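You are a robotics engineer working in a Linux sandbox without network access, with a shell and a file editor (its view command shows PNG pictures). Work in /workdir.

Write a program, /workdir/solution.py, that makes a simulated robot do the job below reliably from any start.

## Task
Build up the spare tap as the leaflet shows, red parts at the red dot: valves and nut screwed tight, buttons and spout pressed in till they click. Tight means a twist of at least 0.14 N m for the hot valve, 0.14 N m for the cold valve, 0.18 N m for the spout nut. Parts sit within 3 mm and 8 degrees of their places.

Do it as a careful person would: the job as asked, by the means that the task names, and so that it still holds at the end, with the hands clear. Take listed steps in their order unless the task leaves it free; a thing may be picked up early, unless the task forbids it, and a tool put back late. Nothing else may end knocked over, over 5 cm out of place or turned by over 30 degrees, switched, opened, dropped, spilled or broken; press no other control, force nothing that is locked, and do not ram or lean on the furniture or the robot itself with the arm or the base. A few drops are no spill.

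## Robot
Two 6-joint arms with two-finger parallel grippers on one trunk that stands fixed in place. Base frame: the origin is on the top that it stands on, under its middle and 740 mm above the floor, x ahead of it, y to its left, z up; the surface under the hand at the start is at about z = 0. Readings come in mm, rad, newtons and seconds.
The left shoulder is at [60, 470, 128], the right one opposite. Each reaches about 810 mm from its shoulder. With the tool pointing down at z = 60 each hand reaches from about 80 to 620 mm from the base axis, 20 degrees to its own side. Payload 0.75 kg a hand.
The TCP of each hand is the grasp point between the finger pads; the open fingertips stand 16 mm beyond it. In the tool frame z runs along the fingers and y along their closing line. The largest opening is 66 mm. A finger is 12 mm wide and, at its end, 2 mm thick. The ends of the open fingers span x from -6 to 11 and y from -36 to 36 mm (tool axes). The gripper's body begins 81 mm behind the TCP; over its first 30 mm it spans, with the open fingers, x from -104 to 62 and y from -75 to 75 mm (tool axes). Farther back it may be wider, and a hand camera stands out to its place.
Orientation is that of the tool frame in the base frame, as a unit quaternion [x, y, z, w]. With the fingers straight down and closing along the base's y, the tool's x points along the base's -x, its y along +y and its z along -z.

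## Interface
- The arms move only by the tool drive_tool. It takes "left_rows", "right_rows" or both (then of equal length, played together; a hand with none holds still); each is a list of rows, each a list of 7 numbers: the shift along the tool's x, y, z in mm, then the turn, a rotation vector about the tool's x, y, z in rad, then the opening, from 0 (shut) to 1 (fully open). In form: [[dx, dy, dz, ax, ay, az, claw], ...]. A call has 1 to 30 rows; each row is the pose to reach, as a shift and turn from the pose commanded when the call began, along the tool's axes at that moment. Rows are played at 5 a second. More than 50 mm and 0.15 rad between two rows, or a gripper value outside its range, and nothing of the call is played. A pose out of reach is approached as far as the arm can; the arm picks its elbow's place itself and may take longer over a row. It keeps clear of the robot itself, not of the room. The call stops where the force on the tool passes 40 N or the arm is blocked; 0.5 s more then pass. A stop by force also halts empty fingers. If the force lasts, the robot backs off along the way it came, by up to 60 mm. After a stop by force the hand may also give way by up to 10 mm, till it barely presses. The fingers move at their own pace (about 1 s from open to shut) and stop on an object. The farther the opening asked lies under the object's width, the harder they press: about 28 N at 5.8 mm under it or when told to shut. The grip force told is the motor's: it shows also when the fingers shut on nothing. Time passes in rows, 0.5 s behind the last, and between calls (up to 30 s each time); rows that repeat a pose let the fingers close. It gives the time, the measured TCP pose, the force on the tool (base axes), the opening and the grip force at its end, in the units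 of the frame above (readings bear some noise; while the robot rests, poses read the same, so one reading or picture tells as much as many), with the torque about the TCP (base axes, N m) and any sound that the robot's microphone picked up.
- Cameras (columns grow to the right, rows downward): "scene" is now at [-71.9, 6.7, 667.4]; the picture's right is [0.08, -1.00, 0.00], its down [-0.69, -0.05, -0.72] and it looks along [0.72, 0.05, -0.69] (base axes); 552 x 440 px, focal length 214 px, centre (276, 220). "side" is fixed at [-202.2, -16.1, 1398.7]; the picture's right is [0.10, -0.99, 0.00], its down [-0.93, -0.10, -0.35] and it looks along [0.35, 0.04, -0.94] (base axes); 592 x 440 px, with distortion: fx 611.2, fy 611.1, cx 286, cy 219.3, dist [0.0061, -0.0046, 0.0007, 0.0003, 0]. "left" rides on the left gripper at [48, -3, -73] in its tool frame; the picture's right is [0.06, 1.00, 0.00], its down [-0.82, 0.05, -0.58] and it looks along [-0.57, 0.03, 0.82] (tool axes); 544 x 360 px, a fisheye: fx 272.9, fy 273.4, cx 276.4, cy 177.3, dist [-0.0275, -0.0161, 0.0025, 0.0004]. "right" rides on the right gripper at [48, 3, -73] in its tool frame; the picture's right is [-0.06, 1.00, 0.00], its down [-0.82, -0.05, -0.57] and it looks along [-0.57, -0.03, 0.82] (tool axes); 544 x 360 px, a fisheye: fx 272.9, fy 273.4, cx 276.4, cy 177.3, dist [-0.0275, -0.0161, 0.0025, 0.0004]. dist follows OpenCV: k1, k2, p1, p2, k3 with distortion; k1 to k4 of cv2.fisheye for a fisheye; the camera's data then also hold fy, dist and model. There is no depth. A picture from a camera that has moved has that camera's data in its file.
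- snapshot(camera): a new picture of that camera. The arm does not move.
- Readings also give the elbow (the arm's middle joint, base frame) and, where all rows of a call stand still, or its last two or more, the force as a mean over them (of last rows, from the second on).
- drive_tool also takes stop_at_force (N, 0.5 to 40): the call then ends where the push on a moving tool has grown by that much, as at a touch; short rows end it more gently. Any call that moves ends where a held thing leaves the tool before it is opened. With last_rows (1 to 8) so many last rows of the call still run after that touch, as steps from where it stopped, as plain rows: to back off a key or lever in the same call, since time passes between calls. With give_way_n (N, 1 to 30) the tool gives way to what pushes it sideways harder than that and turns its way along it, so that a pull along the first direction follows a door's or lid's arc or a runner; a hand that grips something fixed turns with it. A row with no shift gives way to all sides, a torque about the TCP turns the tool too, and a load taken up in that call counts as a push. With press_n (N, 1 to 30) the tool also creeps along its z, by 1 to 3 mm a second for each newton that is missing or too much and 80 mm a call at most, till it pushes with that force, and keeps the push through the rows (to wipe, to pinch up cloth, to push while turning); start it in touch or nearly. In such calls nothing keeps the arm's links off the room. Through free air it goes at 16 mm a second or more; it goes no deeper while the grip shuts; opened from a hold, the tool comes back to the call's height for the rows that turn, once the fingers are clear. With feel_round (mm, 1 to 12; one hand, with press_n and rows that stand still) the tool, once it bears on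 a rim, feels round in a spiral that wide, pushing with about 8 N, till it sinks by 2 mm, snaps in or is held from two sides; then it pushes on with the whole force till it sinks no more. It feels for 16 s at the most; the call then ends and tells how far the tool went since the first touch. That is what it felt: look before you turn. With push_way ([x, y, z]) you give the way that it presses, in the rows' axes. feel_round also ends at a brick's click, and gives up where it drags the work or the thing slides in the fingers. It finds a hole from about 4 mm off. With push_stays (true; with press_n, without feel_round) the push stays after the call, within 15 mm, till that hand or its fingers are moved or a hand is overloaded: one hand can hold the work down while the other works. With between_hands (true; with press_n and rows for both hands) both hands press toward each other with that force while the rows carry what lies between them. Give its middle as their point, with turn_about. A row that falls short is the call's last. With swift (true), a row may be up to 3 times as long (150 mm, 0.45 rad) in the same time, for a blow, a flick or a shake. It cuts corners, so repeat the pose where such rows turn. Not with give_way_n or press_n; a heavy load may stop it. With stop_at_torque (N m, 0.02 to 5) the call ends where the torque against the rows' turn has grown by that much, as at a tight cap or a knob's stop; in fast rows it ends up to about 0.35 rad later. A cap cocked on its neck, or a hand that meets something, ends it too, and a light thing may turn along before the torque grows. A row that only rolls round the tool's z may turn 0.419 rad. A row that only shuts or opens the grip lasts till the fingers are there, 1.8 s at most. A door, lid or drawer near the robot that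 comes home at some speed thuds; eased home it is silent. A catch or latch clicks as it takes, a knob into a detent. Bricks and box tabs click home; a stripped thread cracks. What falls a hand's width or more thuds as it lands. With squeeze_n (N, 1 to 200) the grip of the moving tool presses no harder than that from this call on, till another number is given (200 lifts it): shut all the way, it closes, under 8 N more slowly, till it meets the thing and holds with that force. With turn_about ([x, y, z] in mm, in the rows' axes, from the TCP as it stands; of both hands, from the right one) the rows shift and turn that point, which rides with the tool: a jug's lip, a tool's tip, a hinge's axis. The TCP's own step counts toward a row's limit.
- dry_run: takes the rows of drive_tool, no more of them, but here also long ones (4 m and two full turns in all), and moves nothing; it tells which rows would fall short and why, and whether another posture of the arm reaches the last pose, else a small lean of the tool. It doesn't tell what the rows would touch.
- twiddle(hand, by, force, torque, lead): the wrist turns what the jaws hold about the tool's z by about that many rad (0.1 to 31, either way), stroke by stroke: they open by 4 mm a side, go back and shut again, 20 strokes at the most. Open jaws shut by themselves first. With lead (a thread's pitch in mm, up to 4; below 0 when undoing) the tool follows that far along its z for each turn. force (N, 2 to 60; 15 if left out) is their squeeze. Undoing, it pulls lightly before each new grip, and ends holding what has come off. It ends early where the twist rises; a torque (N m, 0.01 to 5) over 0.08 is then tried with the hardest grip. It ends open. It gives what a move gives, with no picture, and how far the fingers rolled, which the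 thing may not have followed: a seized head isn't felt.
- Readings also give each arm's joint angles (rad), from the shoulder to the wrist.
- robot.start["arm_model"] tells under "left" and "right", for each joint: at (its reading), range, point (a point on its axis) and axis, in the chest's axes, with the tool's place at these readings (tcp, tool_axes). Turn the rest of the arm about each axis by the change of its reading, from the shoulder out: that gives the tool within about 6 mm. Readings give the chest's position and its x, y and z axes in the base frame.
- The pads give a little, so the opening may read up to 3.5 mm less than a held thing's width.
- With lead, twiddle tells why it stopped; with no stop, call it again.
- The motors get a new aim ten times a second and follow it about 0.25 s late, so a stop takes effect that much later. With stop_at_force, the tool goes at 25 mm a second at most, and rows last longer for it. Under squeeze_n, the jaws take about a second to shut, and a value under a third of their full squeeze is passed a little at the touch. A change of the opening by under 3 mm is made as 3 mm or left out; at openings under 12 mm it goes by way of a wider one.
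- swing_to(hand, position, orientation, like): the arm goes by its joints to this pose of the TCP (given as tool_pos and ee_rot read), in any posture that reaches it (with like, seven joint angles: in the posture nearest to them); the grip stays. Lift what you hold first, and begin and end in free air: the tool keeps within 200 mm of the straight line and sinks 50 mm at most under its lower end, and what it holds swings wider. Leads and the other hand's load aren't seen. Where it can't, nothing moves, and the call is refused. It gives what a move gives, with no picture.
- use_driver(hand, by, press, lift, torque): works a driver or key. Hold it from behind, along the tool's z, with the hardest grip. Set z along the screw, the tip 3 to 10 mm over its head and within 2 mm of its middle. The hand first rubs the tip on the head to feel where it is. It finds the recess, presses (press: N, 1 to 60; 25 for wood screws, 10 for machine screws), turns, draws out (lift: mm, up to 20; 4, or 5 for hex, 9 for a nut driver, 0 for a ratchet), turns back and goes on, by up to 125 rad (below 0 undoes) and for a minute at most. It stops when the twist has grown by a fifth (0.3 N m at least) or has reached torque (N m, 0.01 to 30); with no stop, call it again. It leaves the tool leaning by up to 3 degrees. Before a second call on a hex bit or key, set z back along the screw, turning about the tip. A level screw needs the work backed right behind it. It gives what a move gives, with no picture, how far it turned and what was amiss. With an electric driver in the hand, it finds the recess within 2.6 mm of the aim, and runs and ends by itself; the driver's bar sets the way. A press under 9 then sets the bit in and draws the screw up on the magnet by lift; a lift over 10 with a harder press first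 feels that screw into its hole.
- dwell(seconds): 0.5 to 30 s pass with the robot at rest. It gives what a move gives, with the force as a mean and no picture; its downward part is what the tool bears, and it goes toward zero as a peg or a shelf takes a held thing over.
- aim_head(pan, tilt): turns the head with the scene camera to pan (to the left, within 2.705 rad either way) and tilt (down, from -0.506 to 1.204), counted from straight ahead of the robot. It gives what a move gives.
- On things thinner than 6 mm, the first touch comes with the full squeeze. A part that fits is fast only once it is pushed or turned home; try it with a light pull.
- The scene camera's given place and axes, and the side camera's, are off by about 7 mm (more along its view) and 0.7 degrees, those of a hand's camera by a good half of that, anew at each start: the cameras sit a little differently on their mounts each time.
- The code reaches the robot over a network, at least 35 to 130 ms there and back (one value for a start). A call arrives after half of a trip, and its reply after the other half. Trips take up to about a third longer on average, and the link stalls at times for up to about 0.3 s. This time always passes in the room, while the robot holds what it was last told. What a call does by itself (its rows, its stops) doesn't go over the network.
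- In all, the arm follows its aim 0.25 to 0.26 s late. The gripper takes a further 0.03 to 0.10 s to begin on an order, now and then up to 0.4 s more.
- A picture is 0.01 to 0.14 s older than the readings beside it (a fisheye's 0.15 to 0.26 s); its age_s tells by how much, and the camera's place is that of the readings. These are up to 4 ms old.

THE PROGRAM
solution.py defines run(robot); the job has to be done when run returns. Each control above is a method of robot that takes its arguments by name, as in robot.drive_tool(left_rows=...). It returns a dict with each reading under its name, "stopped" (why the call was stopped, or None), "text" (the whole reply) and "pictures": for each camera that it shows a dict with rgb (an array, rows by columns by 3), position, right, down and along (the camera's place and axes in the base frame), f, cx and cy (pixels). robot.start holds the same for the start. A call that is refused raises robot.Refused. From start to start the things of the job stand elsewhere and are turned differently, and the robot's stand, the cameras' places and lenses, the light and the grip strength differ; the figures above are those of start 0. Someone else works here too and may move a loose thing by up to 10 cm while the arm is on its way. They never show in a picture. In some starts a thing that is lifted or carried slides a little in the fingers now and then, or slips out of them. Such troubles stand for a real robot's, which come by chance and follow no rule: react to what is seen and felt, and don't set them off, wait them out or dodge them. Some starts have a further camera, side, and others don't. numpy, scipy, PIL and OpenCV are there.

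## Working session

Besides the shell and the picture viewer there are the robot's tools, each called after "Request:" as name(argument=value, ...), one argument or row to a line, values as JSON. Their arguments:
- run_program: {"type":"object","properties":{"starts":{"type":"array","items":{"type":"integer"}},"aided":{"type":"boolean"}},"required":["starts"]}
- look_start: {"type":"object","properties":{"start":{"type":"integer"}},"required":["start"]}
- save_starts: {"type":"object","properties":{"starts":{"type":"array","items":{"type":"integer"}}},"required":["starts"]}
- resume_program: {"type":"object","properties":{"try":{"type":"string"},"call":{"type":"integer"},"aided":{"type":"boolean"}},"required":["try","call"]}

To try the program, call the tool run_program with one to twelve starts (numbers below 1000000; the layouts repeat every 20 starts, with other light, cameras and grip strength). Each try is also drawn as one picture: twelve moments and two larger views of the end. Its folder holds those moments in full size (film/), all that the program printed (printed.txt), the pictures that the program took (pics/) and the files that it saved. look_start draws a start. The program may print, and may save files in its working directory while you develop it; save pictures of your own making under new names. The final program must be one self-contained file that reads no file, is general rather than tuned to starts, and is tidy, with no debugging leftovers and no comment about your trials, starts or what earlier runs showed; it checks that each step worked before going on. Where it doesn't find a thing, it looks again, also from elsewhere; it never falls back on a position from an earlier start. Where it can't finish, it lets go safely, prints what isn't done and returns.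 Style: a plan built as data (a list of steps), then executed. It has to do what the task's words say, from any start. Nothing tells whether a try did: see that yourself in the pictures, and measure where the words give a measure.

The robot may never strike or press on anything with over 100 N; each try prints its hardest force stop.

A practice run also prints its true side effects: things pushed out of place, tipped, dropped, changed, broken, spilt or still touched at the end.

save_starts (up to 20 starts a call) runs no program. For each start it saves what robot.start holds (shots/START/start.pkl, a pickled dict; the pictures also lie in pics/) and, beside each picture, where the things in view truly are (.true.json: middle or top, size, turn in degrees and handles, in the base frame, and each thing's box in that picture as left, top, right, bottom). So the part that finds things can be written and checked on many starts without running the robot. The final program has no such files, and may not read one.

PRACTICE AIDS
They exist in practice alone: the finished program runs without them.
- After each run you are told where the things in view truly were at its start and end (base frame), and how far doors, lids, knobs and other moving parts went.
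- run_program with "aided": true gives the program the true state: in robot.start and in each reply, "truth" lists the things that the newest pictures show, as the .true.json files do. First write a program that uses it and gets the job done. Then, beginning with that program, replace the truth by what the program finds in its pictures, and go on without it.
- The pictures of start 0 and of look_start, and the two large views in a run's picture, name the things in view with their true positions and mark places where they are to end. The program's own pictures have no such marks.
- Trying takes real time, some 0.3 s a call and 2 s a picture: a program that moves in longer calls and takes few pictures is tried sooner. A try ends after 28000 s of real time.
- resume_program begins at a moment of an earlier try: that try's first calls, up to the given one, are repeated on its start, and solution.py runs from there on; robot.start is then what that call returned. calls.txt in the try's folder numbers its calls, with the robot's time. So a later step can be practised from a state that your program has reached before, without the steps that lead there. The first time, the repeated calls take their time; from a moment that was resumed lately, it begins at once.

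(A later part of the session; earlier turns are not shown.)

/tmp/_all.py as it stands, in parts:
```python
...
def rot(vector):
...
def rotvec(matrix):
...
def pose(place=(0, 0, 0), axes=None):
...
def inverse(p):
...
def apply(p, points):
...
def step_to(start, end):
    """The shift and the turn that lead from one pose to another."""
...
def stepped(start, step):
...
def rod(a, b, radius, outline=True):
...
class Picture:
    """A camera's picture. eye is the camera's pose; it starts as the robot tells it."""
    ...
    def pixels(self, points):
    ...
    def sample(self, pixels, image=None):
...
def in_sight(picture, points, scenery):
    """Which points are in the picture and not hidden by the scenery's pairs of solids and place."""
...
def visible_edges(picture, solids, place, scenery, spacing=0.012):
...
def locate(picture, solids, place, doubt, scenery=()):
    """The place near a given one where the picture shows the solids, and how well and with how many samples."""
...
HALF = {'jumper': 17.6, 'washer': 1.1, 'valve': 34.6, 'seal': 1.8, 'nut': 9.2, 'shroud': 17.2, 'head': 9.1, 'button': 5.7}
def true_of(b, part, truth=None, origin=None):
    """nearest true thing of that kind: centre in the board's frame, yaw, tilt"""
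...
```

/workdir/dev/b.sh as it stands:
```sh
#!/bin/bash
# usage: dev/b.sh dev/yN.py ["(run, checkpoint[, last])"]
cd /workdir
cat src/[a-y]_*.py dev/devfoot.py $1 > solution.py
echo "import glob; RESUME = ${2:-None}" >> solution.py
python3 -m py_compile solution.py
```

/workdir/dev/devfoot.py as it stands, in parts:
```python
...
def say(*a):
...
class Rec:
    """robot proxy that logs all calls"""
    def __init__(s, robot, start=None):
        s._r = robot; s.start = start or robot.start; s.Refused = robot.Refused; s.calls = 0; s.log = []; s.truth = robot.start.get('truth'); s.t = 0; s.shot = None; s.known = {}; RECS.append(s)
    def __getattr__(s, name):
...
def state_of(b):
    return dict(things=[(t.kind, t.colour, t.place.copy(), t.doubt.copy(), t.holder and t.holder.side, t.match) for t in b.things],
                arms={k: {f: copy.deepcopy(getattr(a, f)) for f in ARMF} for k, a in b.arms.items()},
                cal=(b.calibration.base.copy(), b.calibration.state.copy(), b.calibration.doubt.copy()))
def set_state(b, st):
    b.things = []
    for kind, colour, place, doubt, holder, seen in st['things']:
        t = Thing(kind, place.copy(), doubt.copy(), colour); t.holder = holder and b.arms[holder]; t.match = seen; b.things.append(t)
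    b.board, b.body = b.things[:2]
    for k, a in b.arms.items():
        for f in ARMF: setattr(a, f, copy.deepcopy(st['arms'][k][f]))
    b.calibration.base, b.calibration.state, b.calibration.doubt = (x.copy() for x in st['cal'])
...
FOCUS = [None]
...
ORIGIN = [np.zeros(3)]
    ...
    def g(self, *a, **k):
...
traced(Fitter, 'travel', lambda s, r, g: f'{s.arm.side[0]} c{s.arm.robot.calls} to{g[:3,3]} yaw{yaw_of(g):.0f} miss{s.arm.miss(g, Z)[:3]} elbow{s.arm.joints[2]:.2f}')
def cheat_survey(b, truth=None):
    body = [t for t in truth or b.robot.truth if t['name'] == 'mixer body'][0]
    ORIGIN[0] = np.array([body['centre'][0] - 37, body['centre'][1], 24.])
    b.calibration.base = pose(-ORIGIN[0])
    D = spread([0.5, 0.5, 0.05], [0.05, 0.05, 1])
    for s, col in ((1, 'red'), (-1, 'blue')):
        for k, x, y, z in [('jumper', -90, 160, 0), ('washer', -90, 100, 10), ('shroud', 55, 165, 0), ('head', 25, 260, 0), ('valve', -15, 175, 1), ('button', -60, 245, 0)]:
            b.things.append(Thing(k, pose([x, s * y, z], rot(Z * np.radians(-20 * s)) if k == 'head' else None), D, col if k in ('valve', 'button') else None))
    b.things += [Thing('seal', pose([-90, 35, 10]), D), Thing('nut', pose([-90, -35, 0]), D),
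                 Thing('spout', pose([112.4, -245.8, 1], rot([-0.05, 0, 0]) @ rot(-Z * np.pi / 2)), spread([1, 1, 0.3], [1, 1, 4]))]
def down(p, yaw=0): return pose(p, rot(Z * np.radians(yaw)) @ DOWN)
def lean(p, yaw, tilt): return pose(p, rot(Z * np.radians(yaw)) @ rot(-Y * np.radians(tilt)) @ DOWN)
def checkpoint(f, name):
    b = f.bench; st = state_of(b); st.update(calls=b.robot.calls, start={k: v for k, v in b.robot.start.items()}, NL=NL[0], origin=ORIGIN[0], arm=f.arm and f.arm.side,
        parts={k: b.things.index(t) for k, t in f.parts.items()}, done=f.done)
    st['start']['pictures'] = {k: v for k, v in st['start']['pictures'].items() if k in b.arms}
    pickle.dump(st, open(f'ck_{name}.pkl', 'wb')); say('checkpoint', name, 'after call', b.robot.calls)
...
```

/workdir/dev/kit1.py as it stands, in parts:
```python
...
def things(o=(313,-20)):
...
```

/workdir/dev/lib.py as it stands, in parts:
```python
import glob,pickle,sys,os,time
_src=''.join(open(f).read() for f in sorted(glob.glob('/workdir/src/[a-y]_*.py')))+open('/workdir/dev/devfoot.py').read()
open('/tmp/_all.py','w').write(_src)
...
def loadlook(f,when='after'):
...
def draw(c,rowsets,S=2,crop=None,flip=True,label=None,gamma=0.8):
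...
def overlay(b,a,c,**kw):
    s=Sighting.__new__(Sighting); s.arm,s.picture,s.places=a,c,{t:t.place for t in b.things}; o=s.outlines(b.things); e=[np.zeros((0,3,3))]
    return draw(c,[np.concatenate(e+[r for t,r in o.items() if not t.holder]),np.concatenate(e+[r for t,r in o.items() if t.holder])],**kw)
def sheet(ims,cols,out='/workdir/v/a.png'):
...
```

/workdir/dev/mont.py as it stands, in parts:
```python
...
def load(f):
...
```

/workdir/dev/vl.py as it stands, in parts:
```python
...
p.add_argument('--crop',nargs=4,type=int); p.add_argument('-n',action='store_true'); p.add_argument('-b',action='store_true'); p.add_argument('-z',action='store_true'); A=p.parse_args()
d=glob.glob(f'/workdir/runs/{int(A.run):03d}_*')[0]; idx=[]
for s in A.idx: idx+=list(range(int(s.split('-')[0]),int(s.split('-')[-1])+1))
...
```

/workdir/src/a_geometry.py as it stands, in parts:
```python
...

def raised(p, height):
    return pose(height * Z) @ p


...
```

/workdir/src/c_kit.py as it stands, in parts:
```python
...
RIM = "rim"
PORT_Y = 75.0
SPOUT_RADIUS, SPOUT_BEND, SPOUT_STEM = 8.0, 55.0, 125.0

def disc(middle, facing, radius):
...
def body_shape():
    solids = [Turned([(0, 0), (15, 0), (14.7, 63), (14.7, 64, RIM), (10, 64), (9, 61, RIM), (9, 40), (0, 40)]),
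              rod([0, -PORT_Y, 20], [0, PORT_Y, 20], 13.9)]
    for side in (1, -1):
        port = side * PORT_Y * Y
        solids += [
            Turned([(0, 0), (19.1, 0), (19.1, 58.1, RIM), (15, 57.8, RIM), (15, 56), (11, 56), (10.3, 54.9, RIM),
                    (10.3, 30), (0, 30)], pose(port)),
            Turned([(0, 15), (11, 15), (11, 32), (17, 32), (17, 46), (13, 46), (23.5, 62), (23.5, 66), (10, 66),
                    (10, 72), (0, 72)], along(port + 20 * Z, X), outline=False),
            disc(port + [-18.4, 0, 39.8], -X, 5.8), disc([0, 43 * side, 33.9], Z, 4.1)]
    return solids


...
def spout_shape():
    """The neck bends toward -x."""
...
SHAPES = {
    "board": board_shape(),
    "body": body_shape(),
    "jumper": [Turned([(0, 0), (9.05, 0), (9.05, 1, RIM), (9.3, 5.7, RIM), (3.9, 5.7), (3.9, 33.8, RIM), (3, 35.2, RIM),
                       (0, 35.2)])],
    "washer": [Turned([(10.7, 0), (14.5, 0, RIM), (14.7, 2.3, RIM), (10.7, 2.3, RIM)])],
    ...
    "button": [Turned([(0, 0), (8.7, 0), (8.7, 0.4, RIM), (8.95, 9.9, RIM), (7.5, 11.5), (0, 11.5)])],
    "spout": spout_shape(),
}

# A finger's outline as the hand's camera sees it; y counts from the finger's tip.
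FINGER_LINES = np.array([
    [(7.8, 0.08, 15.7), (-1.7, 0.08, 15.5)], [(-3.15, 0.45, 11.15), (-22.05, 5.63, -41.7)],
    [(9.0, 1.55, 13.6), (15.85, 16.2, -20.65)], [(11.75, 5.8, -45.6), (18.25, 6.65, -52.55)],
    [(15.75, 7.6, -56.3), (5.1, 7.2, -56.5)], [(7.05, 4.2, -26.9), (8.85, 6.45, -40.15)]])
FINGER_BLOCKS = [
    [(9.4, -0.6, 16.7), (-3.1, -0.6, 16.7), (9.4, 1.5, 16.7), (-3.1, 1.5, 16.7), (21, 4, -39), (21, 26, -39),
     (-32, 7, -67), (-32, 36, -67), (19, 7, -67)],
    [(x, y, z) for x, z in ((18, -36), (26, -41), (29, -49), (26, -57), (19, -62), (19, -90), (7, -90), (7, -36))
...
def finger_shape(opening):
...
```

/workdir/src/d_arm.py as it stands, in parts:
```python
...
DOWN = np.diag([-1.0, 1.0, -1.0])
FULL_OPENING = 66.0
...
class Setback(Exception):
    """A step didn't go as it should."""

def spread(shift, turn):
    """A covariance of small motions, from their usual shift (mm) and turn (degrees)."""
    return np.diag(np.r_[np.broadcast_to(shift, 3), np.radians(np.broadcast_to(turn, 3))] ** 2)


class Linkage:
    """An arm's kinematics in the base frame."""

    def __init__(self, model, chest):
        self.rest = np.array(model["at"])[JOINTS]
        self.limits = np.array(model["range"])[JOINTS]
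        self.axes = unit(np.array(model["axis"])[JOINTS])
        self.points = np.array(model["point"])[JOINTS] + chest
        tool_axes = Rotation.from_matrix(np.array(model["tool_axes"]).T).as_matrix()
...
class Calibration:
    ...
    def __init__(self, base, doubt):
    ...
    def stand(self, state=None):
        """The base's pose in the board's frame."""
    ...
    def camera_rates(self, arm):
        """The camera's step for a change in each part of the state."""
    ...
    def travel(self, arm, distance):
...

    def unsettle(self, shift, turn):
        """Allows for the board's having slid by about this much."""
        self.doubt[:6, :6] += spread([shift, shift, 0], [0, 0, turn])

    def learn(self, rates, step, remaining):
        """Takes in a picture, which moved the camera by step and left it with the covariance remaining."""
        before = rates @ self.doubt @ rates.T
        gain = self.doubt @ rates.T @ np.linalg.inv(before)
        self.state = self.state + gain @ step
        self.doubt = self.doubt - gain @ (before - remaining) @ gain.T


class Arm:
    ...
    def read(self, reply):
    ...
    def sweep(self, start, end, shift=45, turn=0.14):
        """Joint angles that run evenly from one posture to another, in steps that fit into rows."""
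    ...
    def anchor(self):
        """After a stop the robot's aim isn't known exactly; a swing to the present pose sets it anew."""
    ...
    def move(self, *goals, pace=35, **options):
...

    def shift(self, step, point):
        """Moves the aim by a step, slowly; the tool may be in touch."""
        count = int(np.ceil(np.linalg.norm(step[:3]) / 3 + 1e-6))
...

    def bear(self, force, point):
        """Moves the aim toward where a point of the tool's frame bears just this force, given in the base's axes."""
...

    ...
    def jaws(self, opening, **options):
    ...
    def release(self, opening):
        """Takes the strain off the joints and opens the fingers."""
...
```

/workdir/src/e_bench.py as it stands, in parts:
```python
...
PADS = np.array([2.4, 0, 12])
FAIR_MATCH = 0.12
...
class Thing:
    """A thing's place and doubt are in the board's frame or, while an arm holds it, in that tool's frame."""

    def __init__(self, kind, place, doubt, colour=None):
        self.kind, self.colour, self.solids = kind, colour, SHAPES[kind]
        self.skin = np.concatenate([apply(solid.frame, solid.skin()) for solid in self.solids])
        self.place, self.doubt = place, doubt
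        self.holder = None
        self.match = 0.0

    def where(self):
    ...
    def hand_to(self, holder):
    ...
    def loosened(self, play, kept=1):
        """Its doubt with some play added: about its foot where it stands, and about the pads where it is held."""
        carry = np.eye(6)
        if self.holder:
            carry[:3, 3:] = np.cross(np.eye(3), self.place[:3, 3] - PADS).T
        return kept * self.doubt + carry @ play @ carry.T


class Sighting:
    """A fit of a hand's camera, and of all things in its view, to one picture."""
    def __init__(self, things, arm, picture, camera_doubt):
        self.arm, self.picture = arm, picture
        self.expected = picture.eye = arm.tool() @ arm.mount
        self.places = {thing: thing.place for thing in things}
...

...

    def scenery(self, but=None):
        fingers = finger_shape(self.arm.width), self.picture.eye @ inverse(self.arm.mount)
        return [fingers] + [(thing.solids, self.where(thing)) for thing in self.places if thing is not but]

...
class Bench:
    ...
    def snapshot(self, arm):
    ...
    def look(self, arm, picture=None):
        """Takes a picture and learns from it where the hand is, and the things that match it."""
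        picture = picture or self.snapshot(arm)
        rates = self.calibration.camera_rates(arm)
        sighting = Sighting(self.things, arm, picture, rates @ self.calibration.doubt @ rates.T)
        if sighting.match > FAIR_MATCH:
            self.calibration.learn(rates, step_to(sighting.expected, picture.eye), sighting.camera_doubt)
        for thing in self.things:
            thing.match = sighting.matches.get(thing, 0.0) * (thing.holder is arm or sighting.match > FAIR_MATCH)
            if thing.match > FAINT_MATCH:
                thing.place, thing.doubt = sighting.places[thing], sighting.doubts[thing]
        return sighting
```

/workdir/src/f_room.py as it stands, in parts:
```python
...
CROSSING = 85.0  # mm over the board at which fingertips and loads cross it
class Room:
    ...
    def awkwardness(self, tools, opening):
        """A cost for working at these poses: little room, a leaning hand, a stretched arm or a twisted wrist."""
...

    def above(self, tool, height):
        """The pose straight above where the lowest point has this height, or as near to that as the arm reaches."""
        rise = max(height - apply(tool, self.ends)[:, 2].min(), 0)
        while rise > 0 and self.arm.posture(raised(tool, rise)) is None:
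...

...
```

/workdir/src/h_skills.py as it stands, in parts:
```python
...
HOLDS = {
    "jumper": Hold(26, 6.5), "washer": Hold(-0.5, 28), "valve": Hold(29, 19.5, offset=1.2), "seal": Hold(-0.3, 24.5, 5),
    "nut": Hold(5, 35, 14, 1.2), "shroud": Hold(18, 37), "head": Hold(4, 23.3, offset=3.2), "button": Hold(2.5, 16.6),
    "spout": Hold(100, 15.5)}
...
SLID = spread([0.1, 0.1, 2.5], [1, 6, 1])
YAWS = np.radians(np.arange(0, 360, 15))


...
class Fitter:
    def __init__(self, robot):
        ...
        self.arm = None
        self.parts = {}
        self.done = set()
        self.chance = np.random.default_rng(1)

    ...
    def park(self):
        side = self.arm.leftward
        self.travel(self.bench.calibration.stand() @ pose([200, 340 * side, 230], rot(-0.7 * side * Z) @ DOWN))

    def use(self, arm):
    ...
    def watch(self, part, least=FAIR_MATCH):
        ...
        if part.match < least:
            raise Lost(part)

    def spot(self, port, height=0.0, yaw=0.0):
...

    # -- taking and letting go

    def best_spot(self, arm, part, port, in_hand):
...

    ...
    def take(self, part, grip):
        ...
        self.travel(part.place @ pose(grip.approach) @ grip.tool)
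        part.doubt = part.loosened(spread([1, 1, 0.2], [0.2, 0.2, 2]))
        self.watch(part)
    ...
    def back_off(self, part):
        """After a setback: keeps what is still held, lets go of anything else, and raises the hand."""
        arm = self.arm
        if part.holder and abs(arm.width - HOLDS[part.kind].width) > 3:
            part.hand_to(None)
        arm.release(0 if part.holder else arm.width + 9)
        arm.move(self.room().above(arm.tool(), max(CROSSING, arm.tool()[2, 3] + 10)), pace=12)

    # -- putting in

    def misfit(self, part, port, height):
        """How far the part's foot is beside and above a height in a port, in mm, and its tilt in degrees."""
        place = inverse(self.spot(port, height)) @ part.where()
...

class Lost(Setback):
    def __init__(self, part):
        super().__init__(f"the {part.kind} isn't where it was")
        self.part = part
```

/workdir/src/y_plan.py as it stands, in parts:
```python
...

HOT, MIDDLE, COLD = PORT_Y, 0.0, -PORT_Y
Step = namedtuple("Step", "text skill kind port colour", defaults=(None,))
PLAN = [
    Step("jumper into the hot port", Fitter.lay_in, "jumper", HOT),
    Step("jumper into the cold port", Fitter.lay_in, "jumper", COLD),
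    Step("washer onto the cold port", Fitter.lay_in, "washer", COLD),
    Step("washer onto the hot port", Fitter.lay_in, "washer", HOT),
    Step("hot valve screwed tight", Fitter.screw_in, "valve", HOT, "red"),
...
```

```bash
cd /workdir; export OMP_NUM_THREADS=1 OPENBLAS_NUM_THREADS=1
python3 - <<'E'
p='src/c_kit.py'; s=open(p).read()
s=s.replace('''    "spout": spout_shape(),
}
''','''    "spout": spout_shape(),
}

# The stands that some parts come on: the height of the part's foot, and the stand's radius and height.
Stand = namedtuple("Stand", "rest radius height")
STANDS = {"washer": Stand(10, 9, 13), "seal": Stand(10, 7, 14), "valve": Stand(1, 24, 11), "spout": Stand(1, 23, 32)}
SHAPES.update({f"{kind} stand": [rod(0 * Z, stand.height * Z, stand.radius, outline=False)] for kind, stand in STANDS.items()})

# Where red or blue shows: the radius and the height of a ring.
PAINT = {"valve": (7, 39.5), "button": (4, 11.5), "dot": (2, 33.9)}
''')
open(p,'w').write(s)

p='src/e_bench.py'; s=open(p).read()
s=s.replace('''        self.holder = None
        self.match = 0.0
''','''        self.holder = self.stand = None
        self.match = 0.0
''')
s=s.replace('''        picture = picture or self.snapshot(arm)
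        rates = self.calibration.camera_rates(arm)
        sighting = Sighting(self.things, arm, picture, rates @ self.calibration.doubt @ rates.T)
        if sighting.match > FAIR_MATCH:
            self.calibration.learn(rates, step_to(sighting.expected, picture.eye), sighting.camera_doubt)
''','''        picture = picture or self.snapshot(arm)
        rates = self.calibration.camera_rates(arm)
        for slide in (0, 4, 12):
            doubt = self.calibration.doubt + block_diag(spread([slide, slide, 0], [0, 0, slide / 5]), np.zeros((30, 30)))
            sighting = Sighting(self.things, arm, picture, rates @ doubt @ rates.T)
            if sighting.match > FAIR_MATCH + 0.03 * (slide > 0):
                self.calibration.doubt = doubt
                self.calibration.learn(rates, step_to(sighting.expected, picture.eye), sighting.camera_doubt)
                break
        else:
            sighting = Sighting(self.things, arm, picture, rates @ self.calibration.doubt @ rates.T)
''')
open(p,'w').write(s)

p='src/d_arm.py'; s=open(p).read()
a=s.index('    def unsettle('); b=s.index('    def learn(')
s=s[:a]+s[b:]
a=s.index('    def shift(self'); b=s.index('    def bear(')
s=s[:a]+s[b:]
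open(p,'w').write(s)
E
cat > src/g_finding.py <<'E'


# ---------------------------------------------------------------------------
# Finding parts anywhere on the board
# ---------------------------------------------------------------------------

YAWS = np.radians(np.arange(0, 360, 15))
TILE = 56.0
TILES = TILE * np.array([(x, y, 0) for x in np.arange(-2, 3) for y in np.arange(-5.5, 6)])
Find = namedtuple("Find", "evidence match place")


def guesses(views, part, rests):
    """For each tile of the board, the place where the pictures' edges look most like the part; the best first."""
    spout = part.kind == "spout"
    solids, pitch, blur, spacing = (part.solids[1:], 4, 3, 0.025) if spout else (part.solids, 2, 1.5, 0.012)
    span = np.arange(-TILE / 2, TILE / 2, pitch)
    steps = np.array([(x, y, 0, 0, 0, 0) for x in span for y in span])
    found = []
    for place in (pose(tile) @ rest for tile in TILES for rest in rests):
        scores = np.zeros(len(steps))
        for view in views:
            rows = visible_edges(view.picture, solids, place, (), spacing)
            if len(rows) >= 8:
                scores += np.maximum(sweep(view.picture, rows, place[:3, 3], steps, blur), 0) ** 2 * len(rows)
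        found.append((scores.max(), stepped(place, steps[scores.argmax()])))
    return [place for _, place in sorted(found, key=lambda guess: -guess[0])]


def weigh(views, part, place, things):
    """Fits the part near a place in each view, and tells how well they show it."""
    doubt = spread([2, 2, 0.1], [1.5, 1.5, 5] if part.kind == "spout" else [0.1, 0.1, 5])
    scenery = [(thing.solids, thing.place) for thing in things]
    places, matches, samples = zip(*[locate(view.picture, part.solids, place, doubt, [view.fingers(), *scenery]) for view in views])
    weights = np.maximum(matches, 0) ** 2 * samples + 1e-9
    step = weights @ np.array([step_to(place, fitted) for fitted in places]) / weights.sum()
    return Find(weights.sum(), np.dot(matches, samples) / (sum(samples) + 8), stepped(place, step))


def redness(views, kind, place, things):
    """How much redder than blue the paint at a place is."""
    radius, height = PAINT[kind]
    ring = apply(place, np.c_[radius * np.cos(YAWS), radius * np.sin(YAWS), np.full(len(YAWS), height)])
    scenery = [(thing.solids, thing.place) for thing in things]
    tones = [view.picture.sample(view.picture.pixels(ring)[None])[0][in_sight(view.picture, ring + Z, [view.fingers(), *scenery])]
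             for view in views]
    return np.median(np.concatenate([np.zeros((1, 3)), *tones]) @ [0, 0.5, 1 / 0.7])


def rests(part):
    """The poses in which a part may be resting, at the board's origin."""
    heights = [STANDS[part.kind].rest] if part.kind in STANDS else [0]
    if heights[0] > 2:
        heights = [0] if part.stand else heights + [0]
    yaws = {"head": YAWS[:6], "spout": YAWS}.get(part.kind, [0])
    return [pose(height * Z, rot(yaw * Z)) for height in heights for yaw in yaws]


def pick_out(views, parts, things):
    """Finds as many as it can of some parts of one kind, and adds them to the things."""
    def taken(place):
        skins = np.concatenate([apply(thing.place, thing.skin) for thing in things if thing is not parts[0].stand])
        skins = skins[(skins[:, 2] > 1) & (skins[:, 2] < 70)]
        return np.linalg.norm(skins[:, :2] - place[:2, 3], axis=1).min() < 8

    kind, finds = parts[0].kind, []
    for place in guesses(views, parts[0], rests(parts[0])):
        if len(finds) < 10 and not taken(place) and all(abs(step_to(place, find.place)).max() > 4 for find in finds):
            finds.append(weigh(views, parts[0], place, things))
    for find in sorted(finds, key=lambda find: -find.evidence):
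        colour = ("red" if redness(views, kind, find.place, things) > 0.4 else "blue") if kind in PAINT else None
        part = next((part for part in parts if part not in things and part.colour == colour), None)
        if part and find.match > FAIR_MATCH - 0.01 and not taken(find.place):
            part.place = weigh(views, part, find.place, things).place
            part.doubt = spread([1.2, 1.2, 0.3], [1, 1, 3] if kind == "spout" else [0.2, 0.2, 3])
            things.append(part)
            if kind in STANDS and not part.stand and part.place[2, 3] > STANDS[kind].rest - 2:
                part.stand = Thing(f"{kind} stand", pose(part.place[:3, 3] * [1, 1, 0]), spread(1, 1))
                things.append(part.stand)
E
python3 - <<'E'
p='/workdir/src/e_bench.py'; s=open(p).read()
s=s.replace('''    def scenery(self, but=None):
        fingers = finger_shape(self.arm.width), self.picture.eye @ inverse(self.arm.mount)
        return [fingers] + [''','''    def fingers(self):
        return self.finger_solids, self.picture.eye @ inverse(self.arm.mount)

    def scenery(self, but=None):
        return [self.fingers()] + [''')
s=s.replace('''        self.arm, self.picture = arm, picture
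''','''        self.arm, self.picture, self.finger_solids = arm, picture, finger_shape(arm.width)
''')
open(p,'w').write(s)
p='/workdir/src/h_skills.py'; s=open(p).read()
s=s.replace("YAWS = np.radians(np.arange(0, 360, 15))\n","")
open(p,'w').write(s)
p='/workdir/dev/lib.py'; s=open(p).read()
s=s.replace("s.arm,s.picture,s.places=a,c,{t:t.place for t in b.things};","s.arm,s.picture,s.places,s.finger_solids=a,c,{t:t.place for t in b.things},finger_shape(a.width);")
s+='''
def viewof(f):
    b,a,c=loadlook(f); s=Sighting.__new__(Sighting); s.arm,s.picture,s.finger_solids=a,c,finger_shape(a.width); return b,s
'''
open(p,'w').write(s)
E
cat > dev/f1.py <<'E'
from lib import *
for s in sys.argv[1:]:
    views=[]
    for i in (2,3,4,5):
        b,v=viewof(f'/workdir/runs/049_start{s}/L{i:03d}.pkl'); views.append(v)
    truth=pickle.load(open(f'/workdir/runs/049_start{s}/truth.pkl','rb')); o=v.picture.rec['origin']; out=[]; t0=time.time()
    for kind,cols in [('shroud',[None]*2),('head',[None]*2),('nut',[None]),('valve',['red','blue']),('seal',[None]),('washer',[None]*2),('jumper',[None]*2),('button',['red','blue']),('spout',[None])]:
        parts=[Thing(kind,np.eye(4),None,c) for c in cols]; pick_out(views,parts,b.things)
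        for p in parts:
            if p not in b.things: out.append(f'{kind} MISSING'); continue
            t=true_of(b,p,truth,o); d=t[0]-Z*HALF.get(kind,0)-p.place[:3,3]
            out.append(f'{kind[:3]}{np.hypot(*d[:2]):.1f},{d[2]:.0f}'+(f' {p.colour}{redness(views,kind,p.place,b.things[:2]):.1f}' if p.colour else '') if kind!='spout' else f'spout{p.place[:3,3]}{np.degrees(rotvec(p.place))}')
    print(s,f'{time.time()-t0:.0f}s',*out,'dots',[redness(views,'dot',b.body.place@pose([0,y,0]),b.things).round(1) for y in (43,-43)])
E
cd dev; (python3 f1.py 10 8 > /tmp/o1 &  python3 f1.py 3 19 1 > /tmp/o2; wait); cat /tmp/o1 /tmp/o2
```

```text
10 39s shr0.3,-0 shr0.4,-0 hea0.3,-0 hea0.4,-0 nut0.5,-0 val0.4,0 red1.5 val0.9,0 blue-0.5 sea0.3,0 was0.5,-0 was0.3,-0 jum0.8,0 jum0.1,0 but0.2,0 red1.8 but0.2,0 blue-0.6 spout[ 108.  -240.4    1. ][ -0.6  -0.5 -89.8] dots [np.float64(1.0), np.float64(-0.2)]
8 39s shr0.5,-0 shr0.8,-0 hea0.2,-0 hea0.6,-0 nut0.7,-0 val0.7,0 red1.4 val0.8,0 blue-0.6 sea0.3,0 was0.3,-0 was0.2,-0 jum0.5,0 jum0.3,0 but0.5,0 red1.7 but0.3,0 blue-0.7 spout[ 105.7 -238.     1. ][ -0.1   0.3 -90.2] dots [np.float64(0.9), np.float64(-0.4)]
3 40s shr0.3,-0 shr1.0,-0 hea0.5,-0 hea1.1,-0 nut0.6,-0 val0.4,0 red1.2 val0.9,0 blue-0.8 sea0.3,0 was0.3,-0 was0.3,-0 jum0.6,0 jum0.6,0 but0.6,0 red1.5 but0.7,0 blue-0.7 spout[ 106.5 -238.6    1. ][ -0.2  -0.1 -89.7] dots [np.float64(0.8), np.float64(-0.7)]
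19 40s shr0.6,-0 shr0.7,-0 hea0.3,-0 hea0.7,-0 nut0.8,-0 val0.3,0 red1.3 val1.0,0 blue-0.1 sea0.2,0 was0.2,-0 was0.3,-0 jum0.4,0 jum0.7,0 but1.0,0 red1.6 but0.7,0 blue-0.5 spout[ 106.4 -239.     1. ][ -0.8   0.4 -89.5] dots [np.float64(0.3), np.float64(-0.2)]
1 39s shr0.6,-0 shr0.4,-0 hea0.3,-0 hea0.4,-0 nut0.4,-0 val0.5,0 red1.3 val1.0,0 blue-0.7 sea0.4,0 was0.2,-0 was0.5,-0 jum0.4,0 jum0.7,0 but0.8,0 red1.5 but0.3,0 blue-0.7 spout[ 107.1 -239.8    1. ][ -0.6   0.1 -89.8] dots [np.float64(0.8), np.float64(-0.5)]
```

```bash
cd /workdir; export OMP_NUM_THREADS=1 OPENBLAS_NUM_THREADS=1
python3 - <<'E'
p='src/a_geometry.py'; s=open(p).read()
s=s.replace('''def raised(p, height):''','''def spread(shift, turn, about=(0, 0, 0)):
    """A covariance of small motions, from their usual shift (mm) and turn (degrees) about a point."""
    return about_point(np.diag(np.r_[np.broadcast_to(shift, 3), np.radians(np.broadcast_to(turn, 3))] ** 2), about)


def about_point(covariance, point):
    carry = np.eye(6)
    carry[:3, 3:] = np.cross(np.eye(3), point)
    return carry @ covariance @ carry.T


def raised(p, height):''')
open(p,'w').write(s)
p='src/d_arm.py'; s=open(p).read()
a=s.index('def spread('); b=s.index('class Linkage')
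s=s[:a]+'''class Lost(Setback):
    """A part isn't where it was thought to be."""


'''+s[b:]
open(p,'w').write(s)
p='src/e_bench.py'; s=open(p).read()
s=s.replace('''        carry = np.eye(6)
        if self.holder:
            carry[:3, 3:] = np.cross(np.eye(3), self.place[:3, 3] - PADS).T
        return kept * self.doubt + carry @ play @ carry.T
''','''        return kept * self.doubt + (about_point(play, PADS - self.place[:3, 3]) if self.holder else play)
''')
s=s.replace('''    def __init__(self, kind, place, doubt, colour=None):
''','''    def __init__(self, kind, place=None, doubt=None, colour=None):
''')
open(p,'w').write(s)
p='src/g_finding.py'; s=open(p).read()
s=s.replace('''def guesses(''','''def rough_doubt(kind):
    """The spout may lean in its stand."""
    return spread([2, 2, 0.2], [2.5, 2.5, 4], about=150 * Z) if kind == "spout" else spread([2, 2, 0.2], [0.1, 0.1, 4])


def guesses(''')
s=s.replace('''    doubt = spread([2, 2, 0.1], [1.5, 1.5, 5] if part.kind == "spout" else [0.1, 0.1, 5])
    scenery = [(thing.solids, thing.place) for thing in things]
''','''    doubt, scenery = rough_doubt(part.kind), [(thing.solids, thing.place) for thing in things]
''')
s=s.replace('''            part.doubt = spread([1.2, 1.2, 0.3], [1, 1, 3] if kind == "spout" else [0.2, 0.2, 3])
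''','''            part.doubt = rough_doubt(kind) / 3
''')
open(p,'w').write(s)

p='src/h_skills.py'; s=open(p).read()
s=s[:s.index('\n\nclass Lost(')]
s=s.replace('''        self.parts = {}
        self.done = set()
''','')
s=s.replace("raise Lost(part)",'''raise Lost(f"the {part.kind} isn't where it was")''')
s=s.replace("pose([200, 340 * side, 230]","pose([200, 340 * side, 240]")
s=s.replace("part.doubt = part.loosened(spread([1, 1, 0.2], [0.2, 0.2, 2]))","part.doubt = part.loosened(rough_doubt(part.kind) / 1.5)")
s=s.replace('''    # -- taking and letting go
''','''    # -- finding

    def overview(self, spot):
        """Looks down on a spot of the board from high up, with the hand that gets there more easily."""
        choices = []
        for arm in self.bench.arms.values():
            room = self.room(arm)
            for yaw in (0, -0.4 * arm.leftward):
                tool = pose([*spot, 0], rot(yaw * Z)) @ pose([-25, 0, OVERVIEW], DOWN)
                cost = room.awkwardness([tool], FULL_OPENING) + 30 * abs(yaw) - arm.leftward * spot[1] / 2
                choices.append((cost + 20 * (arm is not self.arm), arm, tool))
        cost, arm, tool = min(choices, key=lambda choice: choice[0])
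        if cost == np.inf:
            return []
        self.use(arm)
        arm.opening = FULL_OPENING
        self.travel(tool)
        sighting = self.bench.look(arm)
        return [sighting] if sighting.match > FAIR_MATCH else []

    def seek(self, parts, rounds):
        """Takes one round of overviews after another, till all of these parts are found."""
        things, views = self.bench.things, []
        for spots in rounds:
            views += [view for spot in spots for view in self.overview(spot)]
            for kind in FINDING_ORDER:
                missing = [part for part in parts if part.kind == kind and part not in things]
                if missing and views:
                    pick_out(views, missing, things)
            if all(part in things for part in parts):
                return views
        raise Setback("no sight of the " + ", ".join(sorted({part.kind for part in parts if part not in things})))

    def survey(self, parts):
        """Finds all parts, and the port with the red dot."""
        for arm in self.bench.arms.values():
            self.bench.look(arm, Picture(self.bench.robot.start["pictures"][arm.side]))
        views = self.seek(parts, ROUNDS)
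        left, right = (redness(views, "dot", self.spot(side * DOT_Y), self.bench.things) for side in (1, -1))
        return np.sign(left - right) * PORT_Y

    def find_again(self, part):
        if part in self.bench.things:
            self.bench.things.remove(part)
        x, y = np.clip(part.place[:2, 3], [-60, -260], [60, 260])
        self.seek([part], [[(x, y)], [(-x, y)] if abs(x) > 30 else [(-70, y), (70, y)], *ROUNDS])

    # -- taking and letting go
''')
s=s.replace('''        arm = self.arm
        if part.holder and abs(arm.width - HOLDS[part.kind].width) > 3:
            part.hand_to(None)
        arm.release(0 if part.holder else arm.width + 9)
        arm.move(self.room().above(arm.tool(), max(CROSSING, arm.tool()[2, 3] + 10)), pace=12)
''','''        arm = self.arm
        arm.jaws(arm.opening)
        if part.holder and abs(arm.width - HOLDS[part.kind].width) > 3:
            part.hand_to(None)
        arm.release(0 if part.holder else arm.width + 9)
        if arm.adrift:
            arm.anchor()
        room = self.room()
        arm.move(room.above(arm.tool(), max(CROSSING, room.lowest(arm.tool()) + 25)), pace=12)
''')
open(p,'w').write(s)

p='src/f_room.py'; s=open(p).read()
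s=s.replace('''    def above(self, tool, height):''','''    def lowest(self, tool):
        return apply(tool, self.ends)[:, 2].min()

    def above(self, tool, height):''').replace("rise = max(height - apply(tool, self.ends)[:, 2].min(), 0)","rise = max(height - self.lowest(tool), 0)")
open(p,'w').write(s)

p='src/g_finding.py'; s=open(p).read()
s=s.replace('''Find = namedtuple(''','''OVERVIEW = 229.0  # mm from the board to a hand that looks over it
ROUNDS = [[(65, -165), (-62, -165), (65, 165), (-62, 165)], [(0, 260), (-20, 60), (-20, -60), (0, -260)]]
FINDING_ORDER = ["shroud", "head", "nut", "valve", "seal", "washer", "jumper", "button", "spout"]  # look-alikes last
Find = namedtuple(''')
open(p,'w').write(s)
p='src/c_kit.py'; s=open(p).read()
s=s.replace("PORT_Y = 75.0\n","PORT_Y, DOT_Y = 75.0, 43.0\n").replace("disc([0, 43 * side, 33.9]","disc([0, DOT_Y * side, 33.9]")
open(p,'w').write(s)

p='src/y_plan.py'; s=open(p).read()
s=s.replace("HOT, MIDDLE, COLD = PORT_Y, 0.0, -PORT_Y\n","HOT, MIDDLE, COLD = 1, 0, -1  # the ports, counted toward the red dot\nATTEMPTS = 4\n")
s+='''

def carry_out(fitter, step, part, port):
    """Tries a step till it has worked."""
    lost = False
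    for attempt in range(1, ATTEMPTS + 1):
        try:
            if lost and not part.holder:
                fitter.find_again(part)
            return step.skill(fitter, part, port)
        except Setback as setback:
            print(f"{step.text}: {setback}")
            if attempt == ATTEMPTS:
                raise
            held = part.holder
            fitter.back_off(part)
            lost = isinstance(setback, Lost) or part.holder is not held or part not in fitter.bench.things


def run(robot):
    waiting = list(PLAN)
    fitter = Fitter(robot)
    spare = [Thing(step.kind, colour=step.colour) for step in PLAN]
    hot_port = fitter.survey(spare)
    while waiting:
        step = waiting[0]
        port = step.port * hot_port
        part = min((part for part in spare if (part.kind, part.colour) == (step.kind, step.colour)),
                   key=lambda part: abs(part.place[1, 3] - port))
        spare.remove(part)
        carry_out(fitter, step, part, port)
        waiting.pop(0)
    fitter.park()
'''
open(p,'w').write(s)

p='dev/devfoot.py'; s=open(p).read()
s=s.replace("things=[(t.kind, t.colour, t.place.copy(), t.doubt.copy(), t.holder and t.holder.side, t.match) for t in b.things],","things=[(t.kind, t.colour, t.place.copy(), t.doubt.copy(), t.holder and t.holder.side, t.match) for t in b.things], stands={i: b.things.index(t.stand) for i, t in enumerate(b.things) if t.stand},")
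s=s.replace("    b.board, b.body = b.things[:2]\n","    b.board, b.body = b.things[:2]\n    for i, k in st.get('stands', {}).items(): b.things[i].stand = b.things[k]\n")
s=s.replace("s.shot = None;","s.shot = robot.start['pictures'].get('left');")
s=s.replace("    picture = picture or self.snapshot(arm)\n","    if picture is not None and self.robot.calls == 0: self.robot.shot = self.robot.start['pictures'][arm.side]\n    picture = picture or self.snapshot(arm)\n")
a=s.index('def cheat_survey'); b=s.index('def down(')
s=s[:a]+s[b:]
s=s[:s.index('def checkpoint')]+'''def checkpoint(f, name, spare, hot, part=None):
    b = f.bench; st = state_of(b); st.update(calls=b.robot.calls, start={k: v for k, v in b.robot.start.items()}, NL=NL[0], origin=ORIGIN[0], arm=f.arm and f.arm.side,
        spare=[b.things.index(t) for t in spare], hot=hot, part=b.things.index(part) if part in b.things else None, fitted={k: b.things.index(t) for k, t in getattr(f, 'fitted', {}).items()})
    st['start']['pictures'] = {k: v for k, v in st['start']['pictures'].items() if k != 'side'}
    pickle.dump(st, open(f'ck_{name}.pkl', 'wb')); say('checkpoint', name, 'after call', b.robot.calls)
def restore(robot, path):
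    st = pickle.load(open(path, 'rb'))
    f = Fitter(Rec(robot, st['start'])); b = f.bench; set_state(b, st); b.robot.calls = st['calls']; NL[0] = st['NL']; ORIGIN[0] = st['origin']
    f.arm = st['arm'] and b.arms[st['arm']]; f.fitted = {k: b.things[i] for k, i in st.get('fitted', {}).items()}
    return f, [b.things[i] for i in st['spare']], st['hot'], st['part'] and b.things[st['part']]
_print = print
def print(*a): say('PRINT', *a); _print(f'c{RECS[-1].calls}' if RECS else '', *a)
real_run = run
def run(robot):
    t0 = time.time()
    try: experiment(robot)
    except Exception: print(traceback.format_exc()[-500:].replace('^', '').replace('~', ''))
    finally:
        print('wall', round(time.time() - t0), 'cpu', round(time.process_time()))
        if RECS: pickle.dump(RECS[-1].log, open('log.pkl', 'wb'))
'''
open(p,'w').write(s)
E
cat > dev/y1.py <<'E'
def steps(f, spare, hot, first=0, last=99, part=None):
    b = f.bench; _back = Fitter.back_off; count = [0]
    def back_off(self, p):
        count[0] += 1; checkpoint(f, f'{n}_{count[0]}', spare, hot, p); _back(self, p)
    Fitter.back_off = back_off
    for n, step in list(enumerate(PLAN))[first:last]:
        port = step.port * hot
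        if part is None:
            checkpoint(f, n, spare, hot)
            part = min((p for p in spare if (p.kind, p.colour) == (step.kind, step.colour)), key=lambda p: abs(p.place[1, 3] - port)); spare.remove(part)
        say('STEP', n, step.text); FOCUS[0] = part
        carry_out(f, step, part, port); part = None
    checkpoint(f, last, spare, hot); f.park(); print('done', NL[0], 'looks')
def experiment(robot):
    if RESUME:
        f, spare, hot, part = restore(robot, glob.glob(f'/workdir/runs/{RESUME[0]}*')[0] + f'/ck_{RESUME[1]}.pkl'); FOCUS[0] = part
        if part: f.back_off(part); part.holder or f.find_again(part)
        return steps(f, spare, hot, int(str(RESUME[1]).split('_')[0]), *(RESUME[2:] or [99]), part=part)
    for t in robot.start.get('truth', []):
        if t['name'] == 'mixer body': ORIGIN[0] = np.array([t['centre'][0] - 37, t['centre'][1], 24.])
    f = Fitter(Rec(robot)); spare = [Thing(step.kind, colour=step.colour) for step in PLAN]
    hot = f.survey(spare); say('SURVEY', hot, [(t.kind, t.place[:3, 3]) for t in spare])
    steps(f, spare, hot, 0, LAST)
LAST = 99
E
cat > dev/t.sh <<'E'
#!/bin/bash
# print the trace of the newest (or given, e.g. 050_start3) run, compactly
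d=$(ls -d /workdir/runs/${1:-}* | tail -1); echo $d
sed 's/  */ /g; s/\[ /[/g; s/ \]/]/g; s/\. / /g; s/\.\]/]/g' $d/trace.txt | cut -c1-${W:-220}
E
sed -i "s|d=glob.glob(f'/workdir/runs/{int(A.run):03d}_\*')\[0\]|d=glob.glob(f'/workdir/runs/{int(A.run.split(\"_\")[0]):03d}_start'+(A.run.split('_')[1] if '_' in A.run else '*'))[0]|" dev/vl.py
cd dev; sed -i 's/Thing(kind,np.eye(4),None,c)/Thing(kind,colour=c)/' f1.py; (python3 f1.py 10 > /tmp/o1 &  python3 f1.py 19 > /tmp/o2; wait); cat /tmp/o1 /tmp/o2
python3 - <<'E'
from lib import *
d=np.array([1.,2,3]); c=np.eye(6); c[:3,3:]=np.cross(np.eye(3),-d).T; print(np.allclose(c@spread(1,2)@c.T, spread(1,2,d)))
E
```

```text
 10 37s shr0.3,-0 shr0.4,-0 hea0.4,-0 hea0.3,-0 nut0.5,-0 val0.4,0 red1.5 val0.9,0 blue-0.5 sea0.3,0 was0.5,-0 was0.3,-0 jum0.8,0 jum0.1,0 but0.2,0 red1.8 but0.2,0 blue-0.6 spout[ 108.2 -240.8    1. ][ -0.8  -0.6 -89.7] dots [np.float64(1.0), np.float64(-0.2)]
 19 36s shr0.6,-0 shr0.7,-0 hea0.4,-0 hea0.7,-0 nut0.8,-0 val0.3,0 red1.3 val1.1,0 blue-0.1 sea0.2,0 was0.2,-0 was0.3,-0 jum0.4,0 jum0.7,0 but1.0,0 red1.6 but0.7,0 blue-0.5 spout[ 105.4 -239.8    1. ][ -1.5   0.4 -89.7] dots [np.float64(0.3), np.float64(-0.2)]
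 True
```

```bash
cd /workdir/dev; export OMP_NUM_THREADS=1 OPENBLAS_NUM_THREADS=1; python3 - <<'E'
from lib import *
views=[]
for i in (2,3,4,5):
    b,v=viewof(f'/workdir/runs/049_start19/L{i:03d}.pkl'); views.append(v)
p=Thing('spout'); P=pose([106,-239,1],rot(-Z*np.pi/2))
for k in range(3):
    f=weigh(views,p,P,b.things); P=f.place; print(f.evidence,f.match,P[:3,3],np.degrees(P[:2,2]))
Q=pose([112.4,-245.8,1],rot([-0.05,0,0])@rot(-Z*np.pi/2))
st=Thing('spout stand',pose([110,-245,0]))
ims=[draw(v.picture,[visible_edges(v.picture,p.solids,R,[]) for R in (P,Q)]+[apply(st.place,st.skin)],S=3,crop=(130,80,360,270) if k==0 else (150,160,380,350)) for k,v in enumerate(views[:2])]
sheet(ims,2)
E
```

```text
 13.917800473642167 0.20419379632431445 [ 104.4 -238.7    1. ] [1.1 0.1]
 13.429927044170118 0.20200288587387322 [ 105.8 -239.6    1. ] [1.  0.6]
 14.014908628730327 0.2041346818583372 [ 106.1 -239.8    1. ] [1.  0.7]
```

View /workdir/v/a.png

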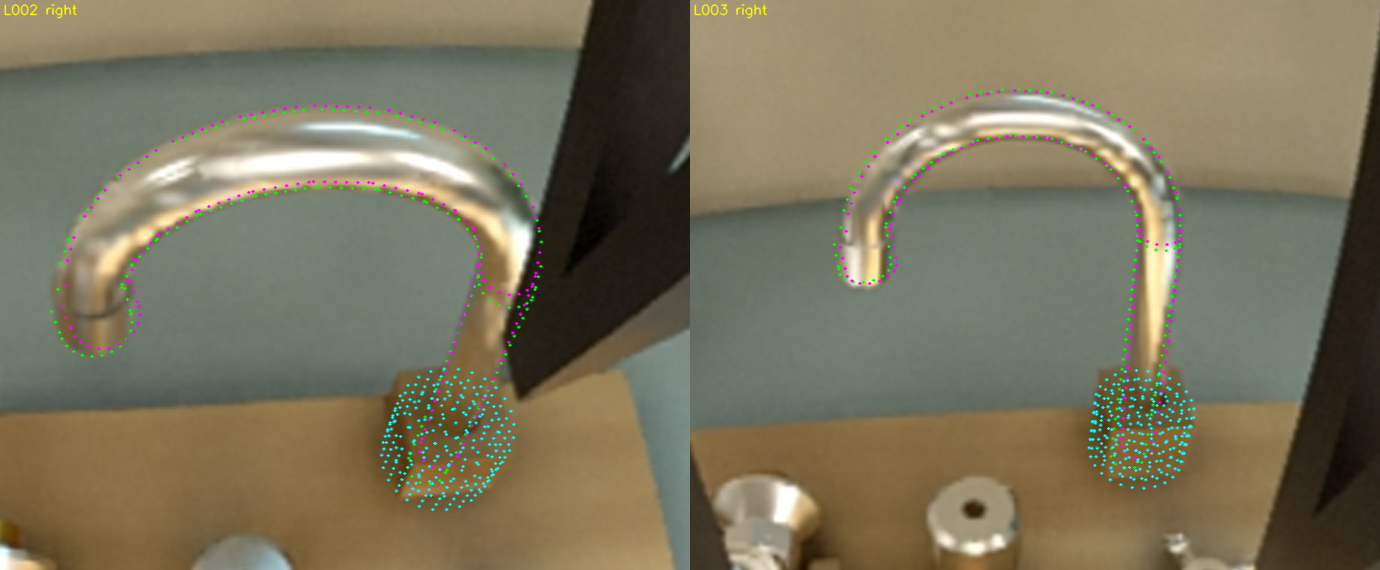

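```bash
cd /workdir; dev/b.sh dev/y1.py
```

```text
(no output)
```

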